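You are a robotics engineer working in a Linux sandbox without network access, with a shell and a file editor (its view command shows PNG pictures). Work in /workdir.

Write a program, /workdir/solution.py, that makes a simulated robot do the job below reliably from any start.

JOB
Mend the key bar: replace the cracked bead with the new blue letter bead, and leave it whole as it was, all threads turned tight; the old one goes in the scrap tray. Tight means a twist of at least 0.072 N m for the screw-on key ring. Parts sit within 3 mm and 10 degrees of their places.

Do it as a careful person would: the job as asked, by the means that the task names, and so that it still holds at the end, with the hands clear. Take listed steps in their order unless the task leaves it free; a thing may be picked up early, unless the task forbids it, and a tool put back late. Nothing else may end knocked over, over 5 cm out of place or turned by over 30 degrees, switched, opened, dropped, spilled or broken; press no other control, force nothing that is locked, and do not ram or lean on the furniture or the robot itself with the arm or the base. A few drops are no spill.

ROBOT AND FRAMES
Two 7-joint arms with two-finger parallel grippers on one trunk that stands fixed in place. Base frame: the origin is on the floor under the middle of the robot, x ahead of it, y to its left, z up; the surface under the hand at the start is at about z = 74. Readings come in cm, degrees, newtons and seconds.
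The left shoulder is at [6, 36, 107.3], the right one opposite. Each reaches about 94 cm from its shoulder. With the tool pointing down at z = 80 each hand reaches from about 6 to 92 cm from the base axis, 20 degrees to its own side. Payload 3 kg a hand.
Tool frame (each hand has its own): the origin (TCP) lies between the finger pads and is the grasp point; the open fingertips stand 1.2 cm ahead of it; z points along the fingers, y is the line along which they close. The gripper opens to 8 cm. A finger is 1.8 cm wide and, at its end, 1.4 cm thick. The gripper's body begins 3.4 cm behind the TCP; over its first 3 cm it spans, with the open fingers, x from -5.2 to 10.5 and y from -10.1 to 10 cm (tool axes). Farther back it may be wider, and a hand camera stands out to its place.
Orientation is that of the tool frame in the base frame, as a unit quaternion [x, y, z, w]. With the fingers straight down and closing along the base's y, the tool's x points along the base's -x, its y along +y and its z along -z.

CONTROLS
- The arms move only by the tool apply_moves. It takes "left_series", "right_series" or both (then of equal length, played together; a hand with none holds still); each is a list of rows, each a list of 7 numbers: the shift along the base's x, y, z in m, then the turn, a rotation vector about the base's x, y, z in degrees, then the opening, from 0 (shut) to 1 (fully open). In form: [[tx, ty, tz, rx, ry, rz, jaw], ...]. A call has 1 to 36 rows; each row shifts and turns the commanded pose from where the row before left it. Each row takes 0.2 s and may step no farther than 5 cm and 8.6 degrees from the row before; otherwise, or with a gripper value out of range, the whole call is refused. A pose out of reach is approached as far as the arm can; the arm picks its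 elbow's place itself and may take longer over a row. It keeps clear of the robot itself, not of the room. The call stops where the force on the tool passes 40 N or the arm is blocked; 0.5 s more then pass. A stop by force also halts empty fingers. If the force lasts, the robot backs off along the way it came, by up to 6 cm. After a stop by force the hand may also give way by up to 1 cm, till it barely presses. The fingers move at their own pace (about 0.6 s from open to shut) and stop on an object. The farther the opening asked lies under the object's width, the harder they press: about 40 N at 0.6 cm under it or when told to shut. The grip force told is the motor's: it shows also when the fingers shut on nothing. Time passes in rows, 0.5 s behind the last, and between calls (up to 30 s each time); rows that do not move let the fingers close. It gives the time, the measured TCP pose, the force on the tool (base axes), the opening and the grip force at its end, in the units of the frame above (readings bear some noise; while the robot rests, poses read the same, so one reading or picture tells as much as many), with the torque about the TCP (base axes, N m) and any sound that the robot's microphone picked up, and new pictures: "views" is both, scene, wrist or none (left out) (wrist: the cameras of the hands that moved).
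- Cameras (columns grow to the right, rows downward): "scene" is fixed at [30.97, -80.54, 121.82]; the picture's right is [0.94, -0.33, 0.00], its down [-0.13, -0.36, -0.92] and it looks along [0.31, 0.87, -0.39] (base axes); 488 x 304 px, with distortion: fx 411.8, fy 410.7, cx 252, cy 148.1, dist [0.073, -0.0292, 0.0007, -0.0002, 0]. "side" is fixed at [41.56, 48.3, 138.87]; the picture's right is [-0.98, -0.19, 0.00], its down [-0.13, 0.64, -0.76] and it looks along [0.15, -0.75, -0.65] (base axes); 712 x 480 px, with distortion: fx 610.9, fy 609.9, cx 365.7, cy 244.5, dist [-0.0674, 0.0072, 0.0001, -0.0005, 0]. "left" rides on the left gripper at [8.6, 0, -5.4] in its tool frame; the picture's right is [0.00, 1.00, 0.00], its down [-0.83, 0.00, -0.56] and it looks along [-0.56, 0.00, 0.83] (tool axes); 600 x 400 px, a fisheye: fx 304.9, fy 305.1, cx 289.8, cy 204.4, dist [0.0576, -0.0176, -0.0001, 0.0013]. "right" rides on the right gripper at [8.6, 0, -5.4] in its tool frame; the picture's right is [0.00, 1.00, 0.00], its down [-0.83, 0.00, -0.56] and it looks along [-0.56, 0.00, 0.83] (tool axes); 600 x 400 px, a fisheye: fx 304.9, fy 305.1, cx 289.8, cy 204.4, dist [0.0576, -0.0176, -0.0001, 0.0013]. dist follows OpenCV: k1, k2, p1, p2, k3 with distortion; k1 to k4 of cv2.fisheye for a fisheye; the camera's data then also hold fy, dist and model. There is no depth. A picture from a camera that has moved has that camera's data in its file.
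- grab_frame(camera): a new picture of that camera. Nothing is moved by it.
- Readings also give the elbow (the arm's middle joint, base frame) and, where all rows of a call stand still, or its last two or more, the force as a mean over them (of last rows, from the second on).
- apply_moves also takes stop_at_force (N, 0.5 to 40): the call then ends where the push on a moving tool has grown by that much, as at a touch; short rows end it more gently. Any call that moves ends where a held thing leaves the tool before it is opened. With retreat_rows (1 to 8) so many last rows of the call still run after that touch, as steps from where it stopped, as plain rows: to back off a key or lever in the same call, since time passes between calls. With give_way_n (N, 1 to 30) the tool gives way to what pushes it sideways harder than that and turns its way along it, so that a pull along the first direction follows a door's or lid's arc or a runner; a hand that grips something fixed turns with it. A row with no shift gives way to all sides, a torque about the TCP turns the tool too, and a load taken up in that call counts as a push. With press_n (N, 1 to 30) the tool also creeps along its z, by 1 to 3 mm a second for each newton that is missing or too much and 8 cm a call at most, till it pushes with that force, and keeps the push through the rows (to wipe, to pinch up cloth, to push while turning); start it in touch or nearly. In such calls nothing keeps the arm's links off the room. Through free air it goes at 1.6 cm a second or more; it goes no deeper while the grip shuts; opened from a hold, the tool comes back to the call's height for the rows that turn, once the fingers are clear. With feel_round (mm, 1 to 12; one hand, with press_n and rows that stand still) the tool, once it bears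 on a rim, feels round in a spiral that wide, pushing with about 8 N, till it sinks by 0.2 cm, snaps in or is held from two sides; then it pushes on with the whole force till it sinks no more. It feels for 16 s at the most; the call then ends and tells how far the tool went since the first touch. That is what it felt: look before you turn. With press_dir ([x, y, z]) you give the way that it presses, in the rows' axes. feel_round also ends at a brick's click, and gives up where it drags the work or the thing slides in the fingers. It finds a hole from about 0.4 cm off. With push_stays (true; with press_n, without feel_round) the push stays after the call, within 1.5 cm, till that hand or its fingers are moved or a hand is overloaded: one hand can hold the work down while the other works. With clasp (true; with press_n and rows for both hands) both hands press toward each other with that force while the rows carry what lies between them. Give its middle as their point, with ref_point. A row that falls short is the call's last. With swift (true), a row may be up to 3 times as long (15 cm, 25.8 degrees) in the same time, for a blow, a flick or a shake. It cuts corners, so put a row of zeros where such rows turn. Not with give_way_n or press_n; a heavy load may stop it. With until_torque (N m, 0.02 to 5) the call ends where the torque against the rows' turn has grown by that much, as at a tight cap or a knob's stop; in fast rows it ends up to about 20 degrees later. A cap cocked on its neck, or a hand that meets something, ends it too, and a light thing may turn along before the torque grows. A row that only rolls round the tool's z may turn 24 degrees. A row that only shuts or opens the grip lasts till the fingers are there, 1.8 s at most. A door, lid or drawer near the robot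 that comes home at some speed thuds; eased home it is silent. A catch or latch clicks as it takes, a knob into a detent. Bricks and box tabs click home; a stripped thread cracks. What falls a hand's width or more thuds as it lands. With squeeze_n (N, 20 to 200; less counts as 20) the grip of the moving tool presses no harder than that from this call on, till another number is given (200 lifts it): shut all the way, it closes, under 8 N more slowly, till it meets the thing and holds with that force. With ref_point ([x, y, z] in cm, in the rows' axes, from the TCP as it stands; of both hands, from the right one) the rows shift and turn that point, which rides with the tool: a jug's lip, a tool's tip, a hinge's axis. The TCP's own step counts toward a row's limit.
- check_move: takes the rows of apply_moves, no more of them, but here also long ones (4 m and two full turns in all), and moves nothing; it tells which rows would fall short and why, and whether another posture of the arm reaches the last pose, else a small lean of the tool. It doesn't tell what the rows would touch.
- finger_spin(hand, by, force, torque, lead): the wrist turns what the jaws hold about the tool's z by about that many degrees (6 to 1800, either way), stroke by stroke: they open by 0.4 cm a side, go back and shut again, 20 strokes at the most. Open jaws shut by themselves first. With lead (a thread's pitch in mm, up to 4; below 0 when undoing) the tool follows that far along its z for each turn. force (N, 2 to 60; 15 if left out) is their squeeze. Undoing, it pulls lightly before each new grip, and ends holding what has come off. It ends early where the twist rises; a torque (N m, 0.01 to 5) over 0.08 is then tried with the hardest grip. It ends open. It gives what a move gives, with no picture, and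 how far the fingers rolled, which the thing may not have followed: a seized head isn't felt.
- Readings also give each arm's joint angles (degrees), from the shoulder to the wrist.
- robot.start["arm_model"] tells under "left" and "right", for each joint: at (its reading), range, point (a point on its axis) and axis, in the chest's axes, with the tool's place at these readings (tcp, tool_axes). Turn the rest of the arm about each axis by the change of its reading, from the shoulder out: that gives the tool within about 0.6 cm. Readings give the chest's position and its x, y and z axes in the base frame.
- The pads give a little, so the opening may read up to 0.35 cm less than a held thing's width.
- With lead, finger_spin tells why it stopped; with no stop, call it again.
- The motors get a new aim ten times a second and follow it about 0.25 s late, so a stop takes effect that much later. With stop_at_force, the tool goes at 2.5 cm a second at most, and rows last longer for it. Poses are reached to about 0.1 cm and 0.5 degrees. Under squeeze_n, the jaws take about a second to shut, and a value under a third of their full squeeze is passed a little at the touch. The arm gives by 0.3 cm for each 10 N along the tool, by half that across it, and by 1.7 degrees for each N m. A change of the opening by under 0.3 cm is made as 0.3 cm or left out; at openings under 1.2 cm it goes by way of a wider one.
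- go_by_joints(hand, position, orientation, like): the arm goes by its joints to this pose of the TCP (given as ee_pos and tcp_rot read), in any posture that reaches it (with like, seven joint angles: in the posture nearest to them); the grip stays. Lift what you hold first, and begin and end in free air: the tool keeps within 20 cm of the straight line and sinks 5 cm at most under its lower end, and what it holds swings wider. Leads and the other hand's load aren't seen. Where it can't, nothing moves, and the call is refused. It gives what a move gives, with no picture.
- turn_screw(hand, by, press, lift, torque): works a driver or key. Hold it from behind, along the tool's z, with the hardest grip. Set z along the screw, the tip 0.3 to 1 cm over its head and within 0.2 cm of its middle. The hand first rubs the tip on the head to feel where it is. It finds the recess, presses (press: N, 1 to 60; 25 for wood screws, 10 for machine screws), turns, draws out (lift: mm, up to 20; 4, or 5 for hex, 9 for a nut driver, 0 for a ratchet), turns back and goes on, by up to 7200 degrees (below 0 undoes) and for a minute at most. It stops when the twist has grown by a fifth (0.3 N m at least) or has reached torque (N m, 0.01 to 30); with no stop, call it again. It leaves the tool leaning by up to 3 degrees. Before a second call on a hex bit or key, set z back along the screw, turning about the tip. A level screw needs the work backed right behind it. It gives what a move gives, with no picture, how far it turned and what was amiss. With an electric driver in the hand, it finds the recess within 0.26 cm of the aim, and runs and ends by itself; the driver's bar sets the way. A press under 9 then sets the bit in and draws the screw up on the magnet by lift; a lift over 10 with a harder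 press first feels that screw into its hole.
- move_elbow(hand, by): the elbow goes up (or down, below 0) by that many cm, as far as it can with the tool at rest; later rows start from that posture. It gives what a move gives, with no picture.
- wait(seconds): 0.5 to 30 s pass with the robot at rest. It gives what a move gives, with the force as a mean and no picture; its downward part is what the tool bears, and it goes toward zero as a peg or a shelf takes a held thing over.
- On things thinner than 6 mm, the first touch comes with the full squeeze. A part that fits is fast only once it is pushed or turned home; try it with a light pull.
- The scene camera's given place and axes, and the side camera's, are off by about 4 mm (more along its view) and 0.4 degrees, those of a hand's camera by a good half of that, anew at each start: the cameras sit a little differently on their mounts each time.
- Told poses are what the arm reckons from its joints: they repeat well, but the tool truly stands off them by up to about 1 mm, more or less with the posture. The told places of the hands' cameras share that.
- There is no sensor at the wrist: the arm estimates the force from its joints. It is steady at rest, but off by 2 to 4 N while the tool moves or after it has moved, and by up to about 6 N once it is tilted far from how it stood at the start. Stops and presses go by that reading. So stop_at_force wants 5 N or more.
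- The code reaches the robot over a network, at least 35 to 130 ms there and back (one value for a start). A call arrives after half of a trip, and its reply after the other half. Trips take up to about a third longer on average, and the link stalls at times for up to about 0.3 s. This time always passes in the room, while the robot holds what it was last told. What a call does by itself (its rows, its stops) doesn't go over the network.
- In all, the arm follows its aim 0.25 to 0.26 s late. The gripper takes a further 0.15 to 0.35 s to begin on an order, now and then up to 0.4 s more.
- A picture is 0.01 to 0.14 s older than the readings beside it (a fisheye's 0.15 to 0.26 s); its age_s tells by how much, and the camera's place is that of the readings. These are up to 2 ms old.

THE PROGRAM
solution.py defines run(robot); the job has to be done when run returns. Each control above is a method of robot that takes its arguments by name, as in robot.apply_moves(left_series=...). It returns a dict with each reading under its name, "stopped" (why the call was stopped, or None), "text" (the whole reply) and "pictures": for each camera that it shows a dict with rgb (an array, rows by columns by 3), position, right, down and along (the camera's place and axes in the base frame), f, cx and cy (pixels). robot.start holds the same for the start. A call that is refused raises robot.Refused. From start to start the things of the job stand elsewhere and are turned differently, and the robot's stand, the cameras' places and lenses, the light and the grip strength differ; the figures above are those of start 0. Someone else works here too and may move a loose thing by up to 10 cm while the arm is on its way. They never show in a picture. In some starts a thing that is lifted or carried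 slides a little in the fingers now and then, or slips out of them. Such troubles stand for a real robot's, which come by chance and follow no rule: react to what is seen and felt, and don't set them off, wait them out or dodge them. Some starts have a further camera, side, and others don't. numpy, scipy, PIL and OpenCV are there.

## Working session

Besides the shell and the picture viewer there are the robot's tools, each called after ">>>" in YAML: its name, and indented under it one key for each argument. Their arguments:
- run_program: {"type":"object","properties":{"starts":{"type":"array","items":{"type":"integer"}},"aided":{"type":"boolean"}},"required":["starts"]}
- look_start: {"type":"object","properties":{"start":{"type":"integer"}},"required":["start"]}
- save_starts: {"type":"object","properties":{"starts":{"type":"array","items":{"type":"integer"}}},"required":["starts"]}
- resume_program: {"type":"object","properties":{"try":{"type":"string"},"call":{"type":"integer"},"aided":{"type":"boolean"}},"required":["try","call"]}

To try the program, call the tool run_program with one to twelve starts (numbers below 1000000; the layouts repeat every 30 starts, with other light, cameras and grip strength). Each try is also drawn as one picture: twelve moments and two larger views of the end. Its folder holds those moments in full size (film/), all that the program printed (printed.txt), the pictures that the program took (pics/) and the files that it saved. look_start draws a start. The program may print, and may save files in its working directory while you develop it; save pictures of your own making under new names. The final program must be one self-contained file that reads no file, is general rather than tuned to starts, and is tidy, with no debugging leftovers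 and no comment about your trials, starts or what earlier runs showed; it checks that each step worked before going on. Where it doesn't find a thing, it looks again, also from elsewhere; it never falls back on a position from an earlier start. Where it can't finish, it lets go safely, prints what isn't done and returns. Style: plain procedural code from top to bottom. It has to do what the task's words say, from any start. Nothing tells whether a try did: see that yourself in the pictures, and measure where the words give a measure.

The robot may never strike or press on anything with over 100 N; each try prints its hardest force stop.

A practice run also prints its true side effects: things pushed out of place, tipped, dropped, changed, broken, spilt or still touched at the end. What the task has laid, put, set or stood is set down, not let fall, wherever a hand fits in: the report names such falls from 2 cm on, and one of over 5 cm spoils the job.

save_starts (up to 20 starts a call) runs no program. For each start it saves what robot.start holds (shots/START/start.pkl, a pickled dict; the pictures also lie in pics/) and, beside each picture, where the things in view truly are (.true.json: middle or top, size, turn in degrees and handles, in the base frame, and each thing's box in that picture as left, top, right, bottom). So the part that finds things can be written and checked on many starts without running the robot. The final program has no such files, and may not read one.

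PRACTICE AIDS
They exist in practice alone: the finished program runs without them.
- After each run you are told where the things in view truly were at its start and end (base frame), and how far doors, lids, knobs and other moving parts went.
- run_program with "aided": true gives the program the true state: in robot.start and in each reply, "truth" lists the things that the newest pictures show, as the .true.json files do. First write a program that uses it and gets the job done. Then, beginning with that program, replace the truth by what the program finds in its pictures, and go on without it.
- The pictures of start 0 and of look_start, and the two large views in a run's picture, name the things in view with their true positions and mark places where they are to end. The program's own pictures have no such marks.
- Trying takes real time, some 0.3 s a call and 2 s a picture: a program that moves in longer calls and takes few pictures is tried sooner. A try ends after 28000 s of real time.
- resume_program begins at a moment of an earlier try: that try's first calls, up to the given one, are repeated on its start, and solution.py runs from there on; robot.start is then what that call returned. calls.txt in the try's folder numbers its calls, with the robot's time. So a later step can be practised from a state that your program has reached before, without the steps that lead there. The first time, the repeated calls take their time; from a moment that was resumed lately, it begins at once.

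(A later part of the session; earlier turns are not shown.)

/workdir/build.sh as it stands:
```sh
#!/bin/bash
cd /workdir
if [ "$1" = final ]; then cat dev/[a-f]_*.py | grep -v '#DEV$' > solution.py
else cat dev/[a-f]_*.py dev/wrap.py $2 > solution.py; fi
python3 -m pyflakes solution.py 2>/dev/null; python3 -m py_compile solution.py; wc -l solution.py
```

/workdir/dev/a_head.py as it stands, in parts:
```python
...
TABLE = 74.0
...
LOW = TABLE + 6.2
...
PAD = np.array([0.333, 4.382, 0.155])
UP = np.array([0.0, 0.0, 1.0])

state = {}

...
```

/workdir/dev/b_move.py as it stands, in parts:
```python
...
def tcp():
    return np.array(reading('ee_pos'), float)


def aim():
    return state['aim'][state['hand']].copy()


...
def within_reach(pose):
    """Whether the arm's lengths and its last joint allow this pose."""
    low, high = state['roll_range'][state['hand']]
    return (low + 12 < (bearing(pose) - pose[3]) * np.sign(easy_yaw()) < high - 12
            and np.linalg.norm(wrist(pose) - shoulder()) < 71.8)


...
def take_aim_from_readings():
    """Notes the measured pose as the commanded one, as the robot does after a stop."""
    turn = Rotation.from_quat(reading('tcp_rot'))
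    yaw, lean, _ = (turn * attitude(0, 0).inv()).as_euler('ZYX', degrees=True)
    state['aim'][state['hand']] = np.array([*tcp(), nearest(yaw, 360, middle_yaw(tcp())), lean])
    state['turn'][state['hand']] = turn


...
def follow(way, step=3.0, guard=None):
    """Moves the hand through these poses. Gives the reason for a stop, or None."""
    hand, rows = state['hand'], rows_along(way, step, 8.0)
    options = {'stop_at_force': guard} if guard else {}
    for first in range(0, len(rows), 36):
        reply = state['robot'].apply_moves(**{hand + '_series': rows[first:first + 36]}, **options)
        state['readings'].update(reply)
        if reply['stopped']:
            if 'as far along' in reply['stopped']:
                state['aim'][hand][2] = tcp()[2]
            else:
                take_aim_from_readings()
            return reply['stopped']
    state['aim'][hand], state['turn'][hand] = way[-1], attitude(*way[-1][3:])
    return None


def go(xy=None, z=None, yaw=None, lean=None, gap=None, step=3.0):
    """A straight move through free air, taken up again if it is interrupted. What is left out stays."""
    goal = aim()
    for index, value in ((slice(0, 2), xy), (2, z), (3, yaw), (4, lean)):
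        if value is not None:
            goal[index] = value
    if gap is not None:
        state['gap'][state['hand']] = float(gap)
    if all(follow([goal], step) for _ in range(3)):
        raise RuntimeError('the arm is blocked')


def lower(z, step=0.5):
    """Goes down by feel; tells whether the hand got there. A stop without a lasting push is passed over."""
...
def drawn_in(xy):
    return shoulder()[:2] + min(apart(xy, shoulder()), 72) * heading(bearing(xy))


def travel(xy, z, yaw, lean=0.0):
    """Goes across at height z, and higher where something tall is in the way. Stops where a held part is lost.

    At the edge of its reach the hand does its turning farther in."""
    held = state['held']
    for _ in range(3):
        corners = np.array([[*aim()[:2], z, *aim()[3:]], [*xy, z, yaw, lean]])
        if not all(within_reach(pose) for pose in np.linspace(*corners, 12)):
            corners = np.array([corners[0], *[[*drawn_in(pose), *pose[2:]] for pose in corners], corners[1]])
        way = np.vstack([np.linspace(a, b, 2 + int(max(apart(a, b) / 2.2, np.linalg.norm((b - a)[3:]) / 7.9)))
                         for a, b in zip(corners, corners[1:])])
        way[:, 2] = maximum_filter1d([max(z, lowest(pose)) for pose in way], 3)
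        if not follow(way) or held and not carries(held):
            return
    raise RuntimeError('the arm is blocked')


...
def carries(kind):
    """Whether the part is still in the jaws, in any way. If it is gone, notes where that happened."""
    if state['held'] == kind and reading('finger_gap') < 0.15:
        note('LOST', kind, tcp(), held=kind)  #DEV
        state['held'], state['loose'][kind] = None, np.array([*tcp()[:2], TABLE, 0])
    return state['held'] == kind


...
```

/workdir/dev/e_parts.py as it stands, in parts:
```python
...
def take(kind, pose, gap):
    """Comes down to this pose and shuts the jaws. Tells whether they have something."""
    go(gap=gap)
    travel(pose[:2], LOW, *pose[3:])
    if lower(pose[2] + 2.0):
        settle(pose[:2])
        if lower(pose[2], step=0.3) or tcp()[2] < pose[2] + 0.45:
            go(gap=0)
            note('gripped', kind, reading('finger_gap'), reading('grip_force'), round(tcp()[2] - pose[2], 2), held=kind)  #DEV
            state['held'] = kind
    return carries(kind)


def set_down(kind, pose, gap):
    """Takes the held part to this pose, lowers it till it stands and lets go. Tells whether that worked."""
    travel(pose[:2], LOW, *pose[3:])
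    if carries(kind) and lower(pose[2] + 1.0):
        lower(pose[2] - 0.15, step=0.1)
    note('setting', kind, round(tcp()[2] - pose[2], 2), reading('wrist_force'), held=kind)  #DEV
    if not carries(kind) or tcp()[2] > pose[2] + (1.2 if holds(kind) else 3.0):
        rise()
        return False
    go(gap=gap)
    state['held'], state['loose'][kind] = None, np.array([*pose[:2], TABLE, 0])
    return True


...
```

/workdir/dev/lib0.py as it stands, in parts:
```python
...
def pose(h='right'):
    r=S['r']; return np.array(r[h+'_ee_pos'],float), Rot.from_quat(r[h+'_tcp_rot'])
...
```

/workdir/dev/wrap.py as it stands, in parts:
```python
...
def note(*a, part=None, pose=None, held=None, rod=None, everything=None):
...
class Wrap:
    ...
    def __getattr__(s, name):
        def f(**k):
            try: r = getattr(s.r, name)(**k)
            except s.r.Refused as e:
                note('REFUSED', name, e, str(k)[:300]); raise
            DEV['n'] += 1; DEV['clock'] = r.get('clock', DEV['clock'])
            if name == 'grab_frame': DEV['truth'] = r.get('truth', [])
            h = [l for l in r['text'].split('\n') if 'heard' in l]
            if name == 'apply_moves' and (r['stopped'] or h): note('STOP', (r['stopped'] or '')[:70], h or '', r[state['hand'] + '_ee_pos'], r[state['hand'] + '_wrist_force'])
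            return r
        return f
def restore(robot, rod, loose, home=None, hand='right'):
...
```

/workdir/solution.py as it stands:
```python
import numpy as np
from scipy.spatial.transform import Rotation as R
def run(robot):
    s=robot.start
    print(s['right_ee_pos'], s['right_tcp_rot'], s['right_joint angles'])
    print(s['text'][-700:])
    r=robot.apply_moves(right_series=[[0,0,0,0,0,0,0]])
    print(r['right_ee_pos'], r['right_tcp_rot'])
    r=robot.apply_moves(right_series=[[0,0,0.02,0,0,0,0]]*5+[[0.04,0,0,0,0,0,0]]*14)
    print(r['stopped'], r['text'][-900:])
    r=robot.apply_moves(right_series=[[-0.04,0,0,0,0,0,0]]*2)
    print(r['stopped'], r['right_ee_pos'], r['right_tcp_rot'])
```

```bash
cd /workdir
python3 - <<'EOF'
import re
p='dev/b_move.py'; s=open(p).read()
s=s.replace('''        if reply['stopped']:
            if 'as far along' in reply['stopped']:
                state['aim'][hand][2] = tcp()[2]
            else:
                take_aim_from_readings()
            return reply['stopped']
''','''        stop = reply['stopped'] or (SHORT if SHORT in reply['text'] else None)
        if stop:
            if 'as far along' in stop:
                state['aim'][hand][2] = tcp()[2]
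            else:
                take_aim_from_readings()
            return stop
''')
s=s.replace('''    if all(follow([goal], step) for _ in range(3)):
        raise RuntimeError('the arm is blocked')
''','''    if all(follow([goal], step) not in (None, SHORT) for _ in range(3)):
        raise RuntimeError('the arm is blocked')
''')
s=s.replace('''    """Goes across at height z, and higher where something tall is in the way. Stops where a held part is lost.

    At the edge of its reach the hand does its turning farther in."""
    held = state['held']
    for _ in range(3):
        corners = np.array([[*aim()[:2], z, *aim()[3:]], [*xy, z, yaw, lean]])
        if not all(within_reach(pose) for pose in np.linspace(*corners, 12)):
            corners = np.array([corners[0], *[[*drawn_in(pose), *pose[2:]] for pose in corners], corners[1]])
''','''    """Goes across at height z, and higher where something tall is in the way. Stops where a held part is lost.

    At the edge of its reach the hand does its turning upright and farther in. Tells whether it arrived."""
    held, stop = state['held'], None
    for _ in range(3):
        corners = np.array([[*aim()[:2], z, *aim()[3:]], [*xy, z, yaw, lean]])
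        if stop == SHORT or not all(within_reach(pose) for pose in np.linspace(*corners, 12)):
            corners = np.array([corners[0], *[[*drawn_in(pose), z, pose[3], 0] for pose in corners], corners[1]])
''')
s=s.replace('''        if not follow(way) or held and not carries(held):
            return
    raise RuntimeError('the arm is blocked')
''','''        stop = follow(way)
        if not stop or held and not carries(held):
            break
    return not stop
''')
open(p,'w').write(s)
p='dev/a_head.py'; s=open(p).read()
s=s.replace('''UP = np.array([0.0, 0.0, 1.0])
''','''UP = np.array([0.0, 0.0, 1.0])
SHORT = 'out of reach'
''')
open(p,'w').write(s)
p='dev/e_parts.py'; s=open(p).read()
s=s.replace('''    travel(pose[:2], LOW, *pose[3:])
    if lower(pose[2] + 2.0):
        settle''','''    if travel(pose[:2], LOW, *pose[3:]) and lower(pose[2] + 2.0):
        settle''')
s=s.replace('''    travel(pose[:2], LOW, *pose[3:])
    if carries(kind) and lower(pose[2] + 1.0):
        lower(pose[2] - 0.15, step=0.1)
''','''    if travel(pose[:2], LOW, *pose[3:]) and lower(pose[2] + 1.0):
        lower(pose[2] - 0.15, step=0.1)
''')
s=s.replace('''        return False
    go(gap=gap)
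    state['held'], state['loose'][kind] = None, np.array([*pose[:2], TABLE, 0])''','''        return False
    go(z=tcp()[2])
    go(gap=gap)
    state['held'], state['loose'][kind] = None, np.array([*pose[:2], TABLE, 0])''')
open(p,'w').write(s)
p='dev/wrap.py'; s=open(p).read()
s=s.replace('''            return r
        return f''','''            if name == 'apply_moves' and SHORT in r['text']: note('SHORT', [l for l in r['text'].split('\\n') if SHORT in l][0][50:200], r[state['hand'] + '_ee_pos'], aim())
            return r
        return f''')
open(p,'w').write(s)
EOF
grep -n "travel(" dev/*.py | grep -v x_; grep -v ' fit ' runs/021_start16/log.txt | head -40 | cut -c1-200
```

```text
dev/b_move.py:159:def travel(xy, z, yaw, lean=0.0):
dev/c_see.py:259:        travel(xy, z, first)
dev/e_parts.py:72:    if travel(pose[:2], LOW, *pose[3:]) and lower(pose[2] + 2.0):
dev/e_parts.py:83:    if travel(pose[:2], LOW, *pose[3:]) and lower(pose[2] + 1.0):
dev/e_parts.py:172:    travel(over(state['tray']), LOW + 4, 0)
dev/f_job.py:127:    travel(state['rod'], LOW, yaw)
dev/v1_dev.py:187:def travel(xy, yaw=None, lean=0.0, gap=None):
dev/v1_dev.py:515:        travel(xy, yaws[0])
dev/v1_dev.py:696:        travel(pose[:2], pose[3], pose[4], gap)
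dev/v1_dev.py:722:    travel(pose[:2], pose[3], pose[4])
dev/v1_dev.py:797:        travel(over(state['tray']), 0)
dev/v1_dev.py:956:    travel(state['rod'], yaw)
dev/wrap.py:58:    travel(xy, max(z, LOW), yaw, lean); lower(z); go(gap=5); state['held'] = None
154 #11 lens [190.   190.   221.15] [ 0.   -0.24  0.38]
154 #11 tray [66.5  13.25 74.4  90.  ] 0.88
164 #18 side 0 [9. 9. 9.] 0.0
176 #30 nochoice 4 6 inf
176 #31 choice 466 0.8 [ 66.95   1.42  75.31 -71.76   0.  ] 4.2 [0.   0.   0.75] 0.0
195 #43 gripped ring 0.32 26.4 0.02  HELD [-0.23  0.75 -2.03] yaw-74.0 tilt70
195 #44 choice 100 0.0 [ 61.     3.5   75.31 180.     0.  ] 1.82 0.0
209 #49 setting ring 0.01 [-4.2, -1.2, 4.5]  HELD [ 0.61  0.05 -2.02] yaw178.0 tilt70
225 #64 choice 4 2.3 [ 60.67   1.86  75.59  10.32 -28.  ] 4.2 [0.55 0.   0.88] 58 0.0
239 #74 gripped ring 2.47 26.1 -0.03  HELD [ 0.4   0.21 -2.36] yaw99.0 tilt98
239 #75 choice 76 2.0 [ 59.5    1.5   76.67 100.32  58.  ] 3.97 0.0
249 #79 setting ring 0.02 [-1.6, 4.0, 3.9]  HELD [ 0.08 -0.85 -2.79] yaw-153.0 tilt12
264 #93 nochoice 4 6 inf
264 #94 choice 522 0.1 [ 61.79  -2.78  75.31 114.93   0.  ] 4.2 [0.   0.   0.75] 0.0
276 #102 gripped ring 2.47 26.4 -0.04  HELD [-0.35  0.78 -2.07] yaw-158.0 tilt99
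276 #103 choice 100 0.0 [61.    3.5  75.31  0.    0.  ] 3.97 0.0
286 #107 setting ring -0.05 [-1.6, 1.2, 2.5]  HELD [ 0.71  0.05 -2.06] yaw87.0 tilt99
299 #121 choice 4 2.4 [ 61.37   3.43  75.59   0.42 -28.  ] 4.2 [0.55 0.   0.88] 58 0.0
309 #129 gripped ring 2.47 26.3 -0.04  HELD [ 0.43  0.14 -2.35] yaw90.0 tilt98
309 #130 choice 74 2.0 [59.5   1.5  76.67 90.42 58.  ] 3.97 0.0
316 #132 STOP stopped in row 7 (right hand): the held thing left the tool; the comma  [59.44, 1.52, 77.64] [1.3, 4.1, 0.7]
316 #133 setting ring 0.97 [1.3, 4.1, 0.7]  HELD [ 0.46 -1.42 -4.44] yaw-81.0 tilt100
316 #134 LOST ring [59.44  1.52 77.64]  HELD [ 0.36 -1.42 -4.04] yaw-77.0 tilt91
330 #148 nochoice 2 6 inf
330 #149 choice 554 0.4 [60.65  0.21 75.31 11.96  0.  ] 4.2 [0.   0.   0.75] 0.0
347 #161 gripped ring 0.32 25.8 -0.05  HELD [-0.43 -0.03 -1.96] yaw11.0 tilt77
347 #162 choice 100 0.0 [ 61.     3.5   75.31 180.     0.  ] 1.82 0.0
358 #166 setting ring -0.03 [-1.5, -0.2, 4.1]  HELD [ 0.37  0.1  -1.98] yaw-180.0 tilt77
374 #181 choice 4 2.4 [ 60.71   1.42  75.59  -8.45 -28.  ] 4.2 [0.55 0.   0.88] 58 0.0
385 #187 gripped ring 0.37 26.1 -0.01  HELD [ 1.19 -0.16 -2.18] yaw-9.0 tilt76
385 #188 choice 78 2.0 [ 61.     3.5   76.67 231.55  58.  ] 1.87 0.0
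401 #192 STOP stopped in row 6 (right hand): the force on the tool changed by as muc  [61.03, 3.52, 77.49] [-2.4, 0.9, -0.1]
402 #193 STOP stopped in row 6 (right hand): the force on the tool changed by as muc  [61.02, 3.51, 77.49] [-2.5, 1.1, 0.1]
402 #194 setting ring 0.82 [-2.5, 1.1, 0.1]  HELD [-0.02  0.29 -3.59] yaw-128.0 tilt10
413 #202 choice 2 0.2 [61.42  3.99 75.62 54.59  0.  ] 3.7 [0.   0.   0.75] 0.0
434 #220 gripped ring 1.41 25.7 -0.02  HELD [-0.11  0.02 -1.6 ] yaw-128.0 tilt0
434 #221 === HAVE  HELD [-0.11  0.02 -1.6 ] yaw-128.0 tilt0
446 #227 === FELL ring  HELD [  2.47  -2.36 -18.65] yaw-102.0 tilt99
448 #230 REFUSED apply_moves row 1 steps farther than a row can; nothing moved {'right_series': [[0.0, 0.0, 0.0, 0.0, 0.0, 22.499999999999996, 0.625], [0.0, 0.0, 0.0, -1.7769584180656753e-31, 7.996312
448 #230 Traceback (most recent call last):
```

```bash
cd /workdir && ./build.sh dev && cat > dig.py <<'EOF'
import sys,re,glob,os,numpy as np
# digest of logs: N=14 python3 dig.py RUN [starts]
def nums(s): return np.array([float(x) for x in re.findall(r'-?\d+\.?\d*(?:e[-+]?\d+)?',s)])
ds=[f'runs/{sys.argv[1]}_start{s}' for s in sys.argv[2:]] or sorted(glob.glob(f'runs/{sys.argv[1]}_start*'),key=lambda d:int(d.split('start')[1]))
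for d in ds:
    L=open(d+'/log.txt').read().split('\n'); out=[]; spins=0; ent=''
    for l in L:
        m=re.match(r'(\d+) #(\d+) (.*)',l)
        if not m: out.append(l[:150]) if l.strip() else 0; continue
        t,n,b=m.groups(); b=re.sub(r' +',' ',b); w=b.split()[0]; tag=f'[{t}s#{n}] '
        if w=='STOP':
            if ('changed by' not in b and 'left the tool' not in b) or 'heard' in b: out.append(tag+re.sub(r'stopped in row \d+ |\(\w+ hand\): ','',b)[:130])
        elif w in('LOST','REFUSED','Traceback','SHORT','nochoice','==='): out.append(tag+b[:130])
        elif w=='fit':
            mis=float(b.split(']')[1].split()[0])
            e=nums(b.split('ERR')[1].split('tilt')[0]) if 'ERR' in b else np.zeros(4)
            tilt=int(b.split('tilt')[1]) if 'ERR' in b else 0
            k=b.split()[1]
            if (k=='toppled')!=(tilt>45) and k in('ring','toppled'):
                if mis<3: out.append(tag+b[:120])
            elif mis>2.8 or abs(e[:2]).max()>.35 and k!='toppled' or abs(e[3])>7 and tilt<5 and k!='ring': out.append(tag+b[:120])
        elif w=='rod' and 'ERR' in b and abs(nums(b.split('ERR')[1])[:2]).max()>.19: out.append(tag+b[:100])
        elif w=='aim' and ' 0 0 ' not in b: out.append(tag+b[:110])
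        elif w=='aim' and 'HELD' in b:
            h=nums(b.split('HELD')[1]); z=-1.62 if 'ring' in b else -1.45
            if abs(h[2]-z)>.17 or h[4]>2: out.append(tag+'SLID '+b[:12]+b.split('HELD')[1][:40])
        elif w=='choice':
            c=nums(b)
            if c[1]>2.5 or abs(c[7])>0 and 0: out.append(tag+b[:100])
        elif w=='gripped' and not(1.25<float(b.split()[2])<1.5 or 2.15<float(b.split()[2])<2.35): out.append(tag+b[:120])
        elif w=='setting' and abs(float(b.split()[2]))>.25: out.append(tag+b[:110])
        elif w=='seat' and abs(float(b.split()[1]))>.25: out.append(tag+b[:110])
        elif w=='off': ent+=f' off{float(b.split()[2]):.0f}'
        elif w=='pinch': ent+=f' p{b.split()[1][0]}{float(b.split()[2]):.0f}/{b.split()[4]}'
        elif w=='spin':
            spins+=1
            if 'None' not in b[:60]: ent+=f' spin{spins}@{nums(b)[3]:.0f}'
        elif w=='right': ent+=' END '+' '.join(f"{a[:1]}{float(y):.0f}"+(f't{tl}' if tl not in('0','1') else '') for a,y,tl in re.findall(r"\('([\w\- ]+)', (-?[\d.]+), (\d+)",b))
        elif w=='END': ent+=f' {t}s'
    P=open(d+'/printed.txt').read().strip().split('\n')
    print(d[5:],ent,'|',' '.join(P[-2:])[:150]); [print('    ',o) for o in out[:int(os.environ.get('N',14))]]
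EOF
```

```text
1347 solution.py
```

>>> run_program:
  starts: [1,2,8,10]
  aided: true

```text
start 1: the program ran to its end; ended at 731 s after 516 calls; force stops 0; side effects: none; picture: runs/023_start1/film.png
truly, at the start (base frame, cm): flower bead middle [68.5, -21.5, 77.6], turned -90.0 degrees; letter bead middle [68.5, -21.5, 78.8], turned -90.0 degrees; letter bead middle [68.5, -21.5, 80.2], turned -90.0 degrees; letter bead middle [68.5, -21.5, 81.6], turned -90.0 degrees; letter bead middle [60.8, -27.3, 74.7], turned 106.0 degrees; letter bead middle [68.5, -21.5, 84.4], turned -90.0 degrees; star bead middle [68.6, -21.5, 85.5], turned -90.0 degrees; screw-on key ring middle [68.5, -21.6, 88.0], turned -90.0 degrees; cracked bead middle [68.5, -21.5, 83.0], turned -90.0 degrees; scrap tray top [66.5, -1.5, 74.4], turned -90.0 degrees; scrap tray middle [66.5, -1.5, 75.1], turned -90.0 degrees; spare bead middle [65.5, -34.6, 75.6], turned -89.0 degrees; spare bead middle [65.5, -43.8, 75.6], turned -86.0 degrees; felt bead board middle [65.5, -41.5, 74.5], turned -90.0 degrees
truly, at the end (base frame, cm): flower bead middle [68.5, -21.4, 77.6], turned -92.0 degrees; letter bead middle [68.5, -21.4, 78.8], turned -92.0 degrees; letter bead middle [68.5, -21.4, 80.2], turned -92.0 degrees; letter bead middle [68.5, -21.4, 81.6], turned -92.0 degrees; letter bead middle [68.5, -21.4, 83.0], turned 178.0 degrees; letter bead middle [68.4, -21.5, 84.4], turned -93.0 degrees; star bead middle [68.5, -21.6, 85.5], turned -167.0 degrees; screw-on key ring middle [68.5, -21.6, 88.0], turned -86.0 degrees; cracked bead middle [66.3, -1.4, 75.1], turned 180.0 degrees; scrap tray top [66.5, -1.5, 74.4], turned -90.0 degrees; spare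 bead middle [65.5, -34.6, 75.6], turned -89.0 degrees; spare bead middle [65.5, -43.8, 75.6], turned -86.0 degrees; felt bead board middle [65.5, -41.5, 74.5], turned -90.0 degrees; capsule cup middle [55.5, -59.0, 75.3], turned -90.0 degrees
The key bar is mended.

start 2: the program ran to its end; ended at 843 s after 604 calls; force stops 0; side effects: none; picture: runs/023_start2/film.png
truly, at the start (base frame, cm): bead bar middle [68.5, -6.5, 81.0], turned -90.0 degrees; flower bead middle [68.5, -6.5, 77.6], turned -90.0 degrees; letter bead middle [68.5, -6.5, 78.8], turned -90.0 degrees; letter bead middle [68.5, -6.5, 80.2], turned -90.0 degrees; letter bead middle [68.5, -6.5, 81.6], turned -90.0 degrees; letter bead middle [54.2, -11.4, 74.7], turned -141.0 degrees; letter bead middle [68.5, -6.5, 84.4], turned -90.0 degrees; star bead middle [68.6, -6.5, 85.5], turned -90.0 degrees; screw-on key ring middle [68.5, -6.6, 88.0], turned -90.0 degrees; cracked bead middle [68.5, -6.5, 83.0], turned -90.0 degrees; scrap tray top [66.5, 13.5, 74.4], turned -90.0 degrees; scrap tray middle [66.5, 13.5, 75.1], turned -90.0 degrees; spare bead middle [65.5, -19.6, 75.6], turned -89.0 degrees; spare bead middle [65.5, -28.8, 75.6], turned -86.0 degrees; felt bead board middle [65.5, -26.5, 74.5], turned -90.0 degrees; capsule cup middle [55.5, -44.0, 75.3], turned -90.0 degrees
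truly, at the end (base frame, cm): bead bar middle [68.5, -6.5, 81.0], turned -94.0 degrees; flower bead middle [68.5, -6.5, 77.6], turned -98.0 degrees; letter bead middle [68.5, -6.5, 78.8], turned -98.0 degrees; letter bead middle [68.5, -6.6, 80.2], turned -100.0 degrees; letter bead middle [68.5, -6.6, 81.6], turned -101.0 degrees; letter bead middle [68.4, -6.6, 83.0], turned 170.0 degrees; letter bead middle [68.4, -6.6, 84.4], turned 170.0 degrees; star bead middle [68.6, -6.4, 85.5], turned -21.0 degrees; screw-on key ring middle [68.5, -6.6, 88.0], turned -92.0 degrees; cracked bead middle [66.4, 13.6, 75.1], turned 179.0 degrees; scrap tray top [66.5, 13.5, 74.4], turned -90.0 degrees; capsule cup middle [55.5, -44.0, 75.3], turned -90.0 degrees; capsule cup middle [54.5, -52.5, 75.3], turned -90.0 degrees; spare bead middle [65.5, -28.8, 75.6], turned -86.0 degrees; capsule cup middle [65.0, -44.0, 75.3], turned -90.0 degrees; felt bead board middle [65.5, -26.5, 74.5], turned -90.0 degrees
Not done: turn the beads in line.

start 8: the program ran to its end; ended at 659 s after 468 calls; force stops 0; side effects: none; picture: runs/023_start8/film.png
truly, at the start (base frame, cm): bead bar middle [58.5, -11.5, 81.0], turned -90.0 degrees; flower bead middle [58.5, -11.5, 77.6], turned -90.0 degrees; letter bead middle [58.5, -11.5, 78.8], turned -90.0 degrees; letter bead middle [58.5, -11.5, 80.2], turned -90.0 degrees; letter bead middle [58.5, -11.5, 81.6], turned -90.0 degrees; letter bead middle [52.3, -18.2, 75.6], turned 78.0 degrees; letter bead middle [58.5, -11.5, 84.4], turned -90.0 degrees; star bead middle [58.6, -11.5, 85.5], turned -90.0 degrees; screw-on key ring middle [58.5, -11.6, 88.0], turned -90.0 degrees; cracked bead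 middle [58.5, -11.5, 83.0], turned -90.0 degrees; scrap tray top [56.5, 8.5, 74.4], turned -90.0 degrees; spare bead middle [56.5, -29.7, 75.6], turned -100.0 degrees; felt bead board middle [57.0, -27.4, 74.5], turned -104.0 degrees; suede tassel middle [99.9, 30.0, 104.5], turned -86.0 degrees; spare bead middle [58.7, -20.7, 75.6], turned -103.0 degrees; capsule cup middle [45.5, -49.0, 75.3], turned -90.0 degrees
truly, at the end (base frame, cm): bead bar middle [58.5, -11.5, 81.0], turned -93.0 degrees; flower bead middle [58.5, -11.5, 77.6], turned -93.0 degrees; letter bead middle [58.5, -11.5, 78.8], turned -93.0 degrees; letter bead middle [58.5, -11.5, 80.2], turned -93.0 degrees; letter bead middle [58.5, -11.5, 81.6], turned -94.0 degrees; letter bead middle [58.5, -11.5, 83.0], turned 87.0 degrees; letter bead middle [58.5, -11.5, 84.4], turned -92.0 degrees; star bead middle [58.7, -11.5, 85.5], turned -95.0 degrees; screw-on key ring middle [58.5, -11.6, 88.0], turned -94.0 degrees; cracked bead middle [56.3, 8.6, 75.1], turned -180.0 degrees; scrap tray top [56.5, 8.5, 74.4], turned -90.0 degrees; capsule cup middle [45.5, -49.0, 75.3], turned -90.0 degrees; spare bead middle [56.5, -29.7, 75.6], turned -100.0 degrees; capsule cup middle [55.0, -49.0, 75.3], turned -90.0 degrees; felt bead board middle [57.0, -27.4, 74.5], turned -104.0 degrees; capsule cup middle [44.5, -57.5, 75.3], turned -90.0 degrees
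The key bar is mended.

start 10: the program ran to its end; ended at 638 s after 455 calls; force stops 0; side effects: none; picture: runs/023_start10/film.png
truly, at the start (base frame, cm): flower bead middle [63.5, -6.5, 77.6], turned -90.0 degrees; letter bead middle [63.5, -6.5, 78.8], turned -90.0 degrees; letter bead middle [63.5, -6.5, 80.2], turned -90.0 degrees; letter bead middle [63.5, -6.5, 81.6], turned -90.0 degrees; letter bead middle [58.5, -12.2, 74.7], turned -167.0 degrees; letter bead middle [63.5, -6.5, 84.4], turned -90.0 degrees; star bead middle [63.6, -6.5, 85.5], turned -90.0 degrees; screw-on key ring middle [63.5, -6.6, 88.0], turned -90.0 degrees; cracked bead middle [63.5, -6.5, 83.0], turned -90.0 degrees; scrap tray top [61.5, 13.5, 74.4], turned -90.0 degrees; spare bead middle [60.5, -28.8, 75.6], turned -86.0 degrees; capsule cup middle [50.5, -44.0, 75.3], turned -90.0 degrees; capsule cup middle [60.0, -44.0, 75.3], turned -90.0 degrees; felt bead board middle [60.5, -26.5, 74.5], turned -90.0 degrees; spare bead middle [60.5, -19.6, 75.6], turned -89.0 degrees; scrap tray middle [61.5, 13.5, 75.1], turned -90.0 degrees
truly, at the end (base frame, cm): flower bead middle [63.5, -6.6, 77.6], turned -92.0 degrees; letter bead middle [63.5, -6.6, 78.8], turned -92.0 degrees; letter bead middle [63.5, -6.6, 80.2], turned -92.0 degrees; letter bead middle [63.5, -6.6, 81.6], turned -92.0 degrees; letter bead middle [63.5, -6.6, 83.0], turned -91.0 degrees; letter bead middle [63.5, -6.6, 84.4], turned -2.0 degrees; star bead middle [63.6, -6.6, 85.5], turned -89.0 degrees; screw-on key ring middle [63.5, -6.6, 88.0], turned -87.0 degrees; cracked bead middle [61.4, 13.5, 75.1], turned 180.0 degrees; scrap tray top [61.5, 13.5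, 74.4], turned -90.0 degrees; capsule cup middle [50.5, -44.0, 75.3], turned -90.0 degrees; capsule cup middle [49.5, -52.5, 75.3], turned -90.0 degrees; spare bead middle [60.5, -28.8, 75.6], turned -86.0 degrees; capsule cup middle [60.0, -44.0, 75.3], turned -90.0 degrees; felt bead board middle [60.5, -26.5, 74.5], turned -90.0 degrees; capsule cup middle [59.0, -52.5, 75.3], turned -90.0 degrees
The key bar is mended.
```

```bash
cd /workdir && N=24 python3 dig.py 023
```

```text
023_start1  off2160 spin12@129 spin13@111 pr87/1.36 END f-92 l-92 l-92 l-92 l178 l-93 s-167 s-86 731s | The key bar is mended.
     [285s#215] gripped new 0.0 31.5 -0.02 HELD [ 2.39 5.1 -1.43] yaw109.0 tilt0
     [285s#216] LOST new [ 60.81 -27.3 75.43] HELD [ 2.39 5.1 -1.43] yaw109.0 tilt0
023_start2  off2160 spin12@119 spin13@108 pr87/1.36 ps100/2.26 pr87/1.36 ps96/2.26 pr87/1.36 ps95/2.22 pr87/1.36 ps95/2.22 END b-94 f-98 l-98 l-100 l-101 l170 l170 s-21 s-92 842s | Not done: turn the beads in line.
     [177s#137] STOP the held thing left the tool; the comma ['heard: thud'] [69.86, 3.72, 83.86] [-1.8, -0.6, -0.3]
     [177s#138] LOST star [69.86 3.72 83.86] HELD [-2.36 -3.42 -9.86] yaw2.0 tilt0
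     [177s#139] setting star 8.5 [-1.8, -0.6, -0.3] HELD [-2.36 -3.42 -9.86] yaw2.0 tilt0
     [386s#312] gripped star 2.38 33.2 -0.02 HELD [-0.05 0.2 -1.34] yaw2.0 tilt0
023_start8  off2160 spin12@119 spin13@101 pr88/1.38 END b-93 f-93 l-93 l-93 l-94 l87 l-92 s-95 s-94 659s | The key bar is mended.
023_start10  off2160 spin12@122 spin13@109 pr86/1.39 END f-92 l-92 l-92 l-92 l-91 l-2 s-89 s-87 638s | The key bar is mended.
```

```bash
cd /workdir && grep -n -E "star yaw|pinch|gripped star|fit star|spin" runs/023_start2/log.txt | cut -c1-60,100-260 | tail -42 | sed 's/  */ /g' | grep -v "spin \[" ; grep -E "spin" runs/023_start2/log.txt | sed 's/.*HELD/HELD/' | sed -n '1p;10,13p'; grep -E "star yaw|pinch|gripped star|fit star" runs/023_start2/log.txt | cut -c1-150
```

```text
5:20 #16 star yaw 89
20:167 #128 fit star [68.48 -6.55 85.08 95.05] 1.1 ERR [-0.
22:173 #134 gripped star 2.26 33.2 [68.61 -6.6 86.49] HELD z75.2 yaw-86.0 tilt0
27:193 #153 fit star [ 67.53 0.1 73.88 -34.32] 1.3 ERR 
76:360 #293 fit star [ 67.56 0.12 73.9 -33.35] 1.0 ERR 
77:367 #299 fit star [ 67.54 0.14 74.03 -32.74] 0.5 ERR 
79:386 #312 gripped star 2.38 33.2 -0.02 HELD [-0.05 0.2 
82:403 #325 fit star [ 70.02 4.59 73.78 -34.33] 1.2 ERR 
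84:408 #332 fit star [ 69.97 4.6 74.02 -35.15] 0.7 ERR 
85:416 #338 gripped star 2.26 33.0 0.01 HELD [-0.11 0.06 -
90:440 #361 fit star [68.48 -6.54 85.08 92.39] 0.8 ERR [-0.
119:685 #483 star yaw 100
123:698 #491 pinch red 86.61033184450895 87.0 1.36
125:710 #501 star yaw 100
129:722 #509 pinch star 100 87.0 2.26
130:735 #520 pinch red 87.0 87.0 1.36
132:748 #530 star yaw 96
136:759 #538 pinch star 96 87.0 2.26
137:772 #549 pinch red 87.0 87.0 1.36
139:785 #559 star yaw 95
143:796 #567 pinch star 95 87.0 2.22
144:809 #578 pinch red 87.0 87.0 1.36
146:822 #588 star yaw 95
150:833 #596 pinch star 95 87.0 2.22
HELD [ 0.1   0.05 -1.4 ] yaw1.0 tilt0 STAR-20.0 RED176.0 BAR z75.2 yaw-94.0 tilt0
HELD [-0.01 -0.03 -1.74] yaw-170.0 tilt0 STAR-10.0 RED175.0 BAR z75.2 yaw-94.0 tilt0
HELD [ 0.09  0.12 -1.65] yaw12.0 tilt0 STAR-10.0 RED175.0 BAR z75.2 yaw-93.0 tilt0
HELD [ 0.06 -0.12 -1.8 ] yaw-80.0 tilt0 STAR-9.0 RED176.0 BAR z75.2 yaw-92.0 tilt0
HELD [ 0.08 -0.11 -1.78] yaw-89.0 tilt0 STAR-8.0 RED177.0 BAR z75.2 yaw-91.0 tilt0
20 #16 star yaw 89
167 #128 fit star [68.48 -6.55 85.08 95.05] 1.1  ERR [-0.12 -0.05 -0.02  1.05] tilt0
173 #134 gripped star 2.26 33.2 [68.61 -6.6  86.49]  HELD [-0.01  0.1  -1.39] yaw-86.0 tilt0 BAR z75.2 yaw-86.0 tilt0
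193 #153 fit star [ 67.53   0.1   73.88 -34.32] 1.3  ERR [ 0.03 -0.2  -0.12 -0.32] tilt0
360 #293 fit star [ 67.56   0.12  73.9  -33.35] 1.0  ERR [ 0.06 -0.18 -0.1   0.65] tilt0
367 #299 fit star [ 67.54   0.14  74.03 -32.74] 0.5  ERR [ 0.04 -0.16  0.03  1.26] tilt0
386 #312 gripped star 2.38 33.2 -0.02  HELD [-0.05  0.2  -1.34] yaw2.0 tilt0
403 #325 fit star [ 70.02   4.59  73.78 -34.33] 1.2  ERR [ 0.12 -0.11 -0.22 -0.33] tilt0
408 #332 fit star [ 69.97   4.6   74.02 -35.15] 0.7  ERR [ 0.07 -0.1   0.02 -1.15] tilt0
416 #338 gripped star 2.26 33.0 0.01  HELD [-0.11  0.06 -1.37] yaw1.0 tilt0
440 #361 fit star [68.48 -6.54 85.08 92.39] 0.8  ERR [-0.02 -0.14 -0.02  0.39] tilt0
685 #483 star yaw 100
698 #491 pinch red 86.61033184450895 87.0 1.36
710 #501 star yaw 100
722 #509 pinch star 100 87.0 2.26
735 #520 pinch red 87.0 87.0 1.36
748 #530 star yaw 96
759 #538 pinch star 96 87.0 2.26
772 #549 pinch red 87.0 87.0 1.36
785 #559 star yaw 95
796 #567 pinch star 95 87.0 2.22
809 #578 pinch red 87.0 87.0 1.36
822 #588 star yaw 95
833 #596 pinch star 95 87.0 2.22
```

```bash
cd /workdir && for s in 2 1 8 10; do grep -E "STAR" runs/023_start$s/log.txt | sed -E 's/^([0-9]+) #[0-9]+ (\w+).*STAR(-?[0-9]+).0 RED(-?[0-9]+).0.*yaw(-?[0-9]+).0 tilt([0-9]+)/\2:\3,\4,\5/' | tr '\n' ' ' | sed 's/gripped/g/g; s/spin/s/g; s/lift/l/g'; echo; done; sed -n '/gripped ring/,$p' runs/023_start2/log.txt | grep -E "entry|turned|lift|aim" | tail -6 | cut -c1-200
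```

```text
g:-90,-90,-90 l:-86,-86,-86 l:-86,-86,-86 l:-86,-86,-86 l:-86,-86,-86 l:-86,-86,-86 l:-86,-86,-86 l:-86,-86,-86 aim:-16,-177,-87 entry:-16,-179,-88 turned:-20,177,-93 l:-20,177,-93 s:-20,176,-94 s:-20,176,-93 s:-20,177,-93 s:-21,176,-94 s:-20,176,-93 s:-21,176,-94 s:-20,176,-93 s:-7,178,-91 s:-9,176,-92 s:-10,175,-94 s:-10,175,-93 s:-9,176,-92 s:-8,177,-91 
g:-90,-90,-90 l:-87,-87,-87 l:-87,-87,-87 l:-87,-87,-87 l:-87,-87,-87 l:-87,-87,-87 l:-87,-87,-87 l:-87,-87,-87 aim:-159,-87,-87 entry:-163,-89,-90 turned:-164,-90,-91 l:-163,-89,-90 s:-167,-93,-94 s:-167,-93,-93 s:-167,-93,-94 s:-166,-92,-93 s:-167,-93,-93 s:-166,-92,-92 s:-165,-92,-92 s:-167,-93,-94 s:-167,-93,-94 s:-167,-93,-93 s:-168,-94,-94 s:-165,-91,-91 s:-166,-92,-92 
g:-90,-90,-90 l:-87,-87,-87 l:-87,-87,-87 l:-87,-87,-87 l:-87,-87,-87 l:-87,-87,-87 l:-86,-86,-86 l:-86,-86,-86 aim:-86,-86,-87 entry:-85,-85,-88 turned:-90,-90,-93 l:-90,-89,-93 s:-91,-90,-94 s:-90,-90,-93 s:-91,-90,-94 s:-90,-90,-93 s:-91,-89,-92 s:-91,-89,-91 s:-92,-90,-92 s:-93,-91,-93 s:-93,-91,-93 s:-93,-91,-93 s:-93,-91,-93 s:-92,-90,-92 s:-93,-91,-93 
g:-90,-90,-90 l:-87,-87,-87 l:-87,-87,-87 l:-87,-87,-87 l:-87,-87,-87 l:-87,-87,-87 l:-86,-86,-87 l:-86,-86,-87 aim:-87,3,-87 entry:-87,2,-89 turned:-91,-2,-92 l:-90,-2,-92 s:-91,-3,-93 s:-90,-2,-93 s:-91,-3,-93 s:-91,-3,-93 s:-91,-3,-93 s:-89,-2,-92 s:-89,-2,-92 s:-90,-3,-93 s:-90,-4,-93 s:-91,-4,-93 s:-91,-4,-93 s:-90,-3,-92 s:-90,-3,-92 
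426 #349 aim star 0 0 [68.58 -6.56 89.08]  HELD [-0.08  0.06 -1.38] yaw-16.0 tilt0 BAR z75.2 yaw-87.0 tilt0
429 #351 entry -0.59 [-2.8, -0.2, 1.2]  HELD [-0.13  0.1  -1.37] yaw-16.0 tilt0 BAR z75.2 yaw-87.0 tilt0
470 #389 aim ring 0 0 [68.59 -6.5  89.32]  HELD [ 0.01 -0.1  -1.62] yaw-63.0 tilt0 STAR-16.0 RED-177.0 BAR z75.2 yaw-87.0 tilt0
476 #392 entry -0.35 [-1.6, 0.8, 7.5]  HELD [ 0.02 -0.05 -1.57] yaw-63.0 tilt0 STAR-16.0 RED-179.0 BAR z75.2 yaw-88.0 tilt0
482 #395 turned -0.39 [-0.7, 1.3, 3.1]  HELD [-0.1   0.06 -1.63] yaw117.0 tilt1 STAR-20.0 RED177.0 BAR z75.2 yaw-93.0 tilt1
485 #400 lift test 0.6 0.6 1.4  HELD [-0.12  0.15 -1.64] yaw117.0 tilt1 STAR-20.0 RED177.0 BAR z75.8 yaw-93.0 tilt1
```

```bash
cd /workdir && for s in 10 1 2; do grep -E "choice|gripped (red|star|new)" runs/023_start$s/log.txt | cut -c1-110 | sed 's/  */ /g; s/HELD.*//' ; echo; done
```

```text
142 #121 choice 100 0.0 [ 56.45 3.98 75.62 180. 0. ] 2.9 0.0
167 #138 gripped star 2.27 24.9 [63.58 -6.53 86.45] 
169 #140 choice 100 0.0 [66.45 4.48 75.36 94.13 0. ] 3.77 0.0
194 #157 gripped red 1.36 24.5 [63.47 -6.52 85.16] 
196 #159 choice 100 0.0 [53.45 -1.51 75.45 92.26 0. ] 2.8600000000000003 0.0
227 #180 choice 2017 0.0 [61.38 13.49 75.85 0. 0. ] 2.3 0.0
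256 #205 choice 8 0.4 [ 58.39 -12.18 75.45 15.74 0. ] 3.0 [0. 0. 0.75] 0.0
271 #217 gripped new 1.36 24.7 0.04 
297 #241 choice 6 0.4 [53.35 -1.45 75.45 0.07 0. ] 3.0 [0. 0. 0.75] 0.0
315 #259 gripped red 1.36 24.9 -0.04 
341 #283 choice 8 0.0 [66.39 4.55 75.36 93.11 0. ] 3.7 [0. 0.12 0.75] 0.0
355 #295 gripped star 2.27 25.2 0.02 
381 #321 choice 4 0.4 [ 56.27 3.99 75.62 173.04 0. ] 3.7 [0. 0. 0.75] 0.0

152 #119 choice 101 0.0 [ 61.58 -11.02 75.62 180. 0. ] 2.8600000000000003 0.0
179 #136 gripped star 2.24 44.2 [ 68.71 -21.49 86.46] 
181 #138 choice 101 0.5 [ 70.08 -10.52 75.36 64.22 0. ] 3.74 0.0
205 #155 gripped red 1.32 43.8 [ 68.53 -21.52 85.15] 
207 #157 choice 101 0.0 [ 58.55 -16.51 75.45 92.62 0. ] 2.8200000000000003 0.0
240 #178 choice 2303 0.0 [66.18 -1.42 75.85 0. 0. ] 2.3 0.0
270 #203 choice 8 0.4 [ 60.87 -27.31 75.45 16.98 0. ] 3.0 [0. 0. 0.75] 0.0
285 #215 gripped new 0.0 31.5 -0.02 
300 #231 choice 1650 1.4 [ 62.88 -22.33 75.69 19.84 -20. ] 3.0 [0. 0. 1.05] 0.0
316 #243 gripped new 1.32 43.6 -0.02 
316 #244 choice 100 0.0 [ 57.55 -23.52 75.69 19.84 -20. ] 2.8200000000000003 0.0
332 #257 choice 8 0.3 [ 57.8 -23.4 75.45 21.65 0. ] 3.0 [0. 0. 0.75] 0.0
346 #269 gripped new 1.32 43.7 -0.02 
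375 #295 choice 6 0.0 [ 58.66 -16.56 75.45 93.13 0. ] 3.0 [0. 0. 0.75] 0.0
391 #309 gripped red 1.32 43.9 0.0 
422 #339 choice 10 0.2 [ 70.13 -10.36 75.36 136.71 0. ] 3.7 [0. 0.12 0.75] 0.0
436 #351 gripped star 2.24 44.0 -0.03 
466 #381 choice 4 0.4 [ 61.78 -11.06 75.62 170.44 0. ] 3.7 [0. 0. 0.75] 0.0

145 #115 choice 100 0.0 [ 61.53 3.92 75.62 180. 0. ] 2.9 0.0
173 #134 gripped star 2.26 33.2 [68.61 -6.6 86.49] 
175 #136 choice 100 0.5 [70.03 4.42 75.36 65.05 0. ] 3.76 0.0
205 #164 gripped red 1.36 33.0 [68.51 -6.53 85.2 ] 
207 #166 choice 100 0.0 [58.49 -1.55 75.45 91.89 0. ] 2.8600000000000003 0.0
239 #187 choice 1456 0.0 [66.44 13.51 75.85 0. 0. ] 2.3 0.0
269 #212 choice 8 0.2 [ 54.25 -11.44 75.45 133.83 0. ] 3.0 [0. 0. 0.75] 0.0
287 #228 gripped new 1.33 32.7 0.03 
314 #252 choice 6 0.4 [ 58.49 -1.53 75.45 179.96 0. ] 3.0 [0. 0. 0.75] 0.0
330 #266 gripped red 1.36 32.5 0.03 
367 #300 choice 1086 1.4 [ 67.63 0.22 75.36 135.26 0. ] 3.7 [0. 0.12 0.75] 0.0
386 #312 gripped star 2.38 33.2 -0.02 
386 #313 choice 100 0.0 [ 69.99 4.47 75.36 135.26 0. ] 3.88 0.0
403 #326 choice 8 0.1 [ 70.13 4.63 75.36 109.67 0. ] 3.7 [0. 0.12 0.75] 0.0
416 #338 gripped star 2.26 33.0 0.01 
447 #368 choice 4 0.4 [ 61.6 3.92 75.62 165.21 0. ] 3.7 [0. 0. 0.75] 0.0
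```

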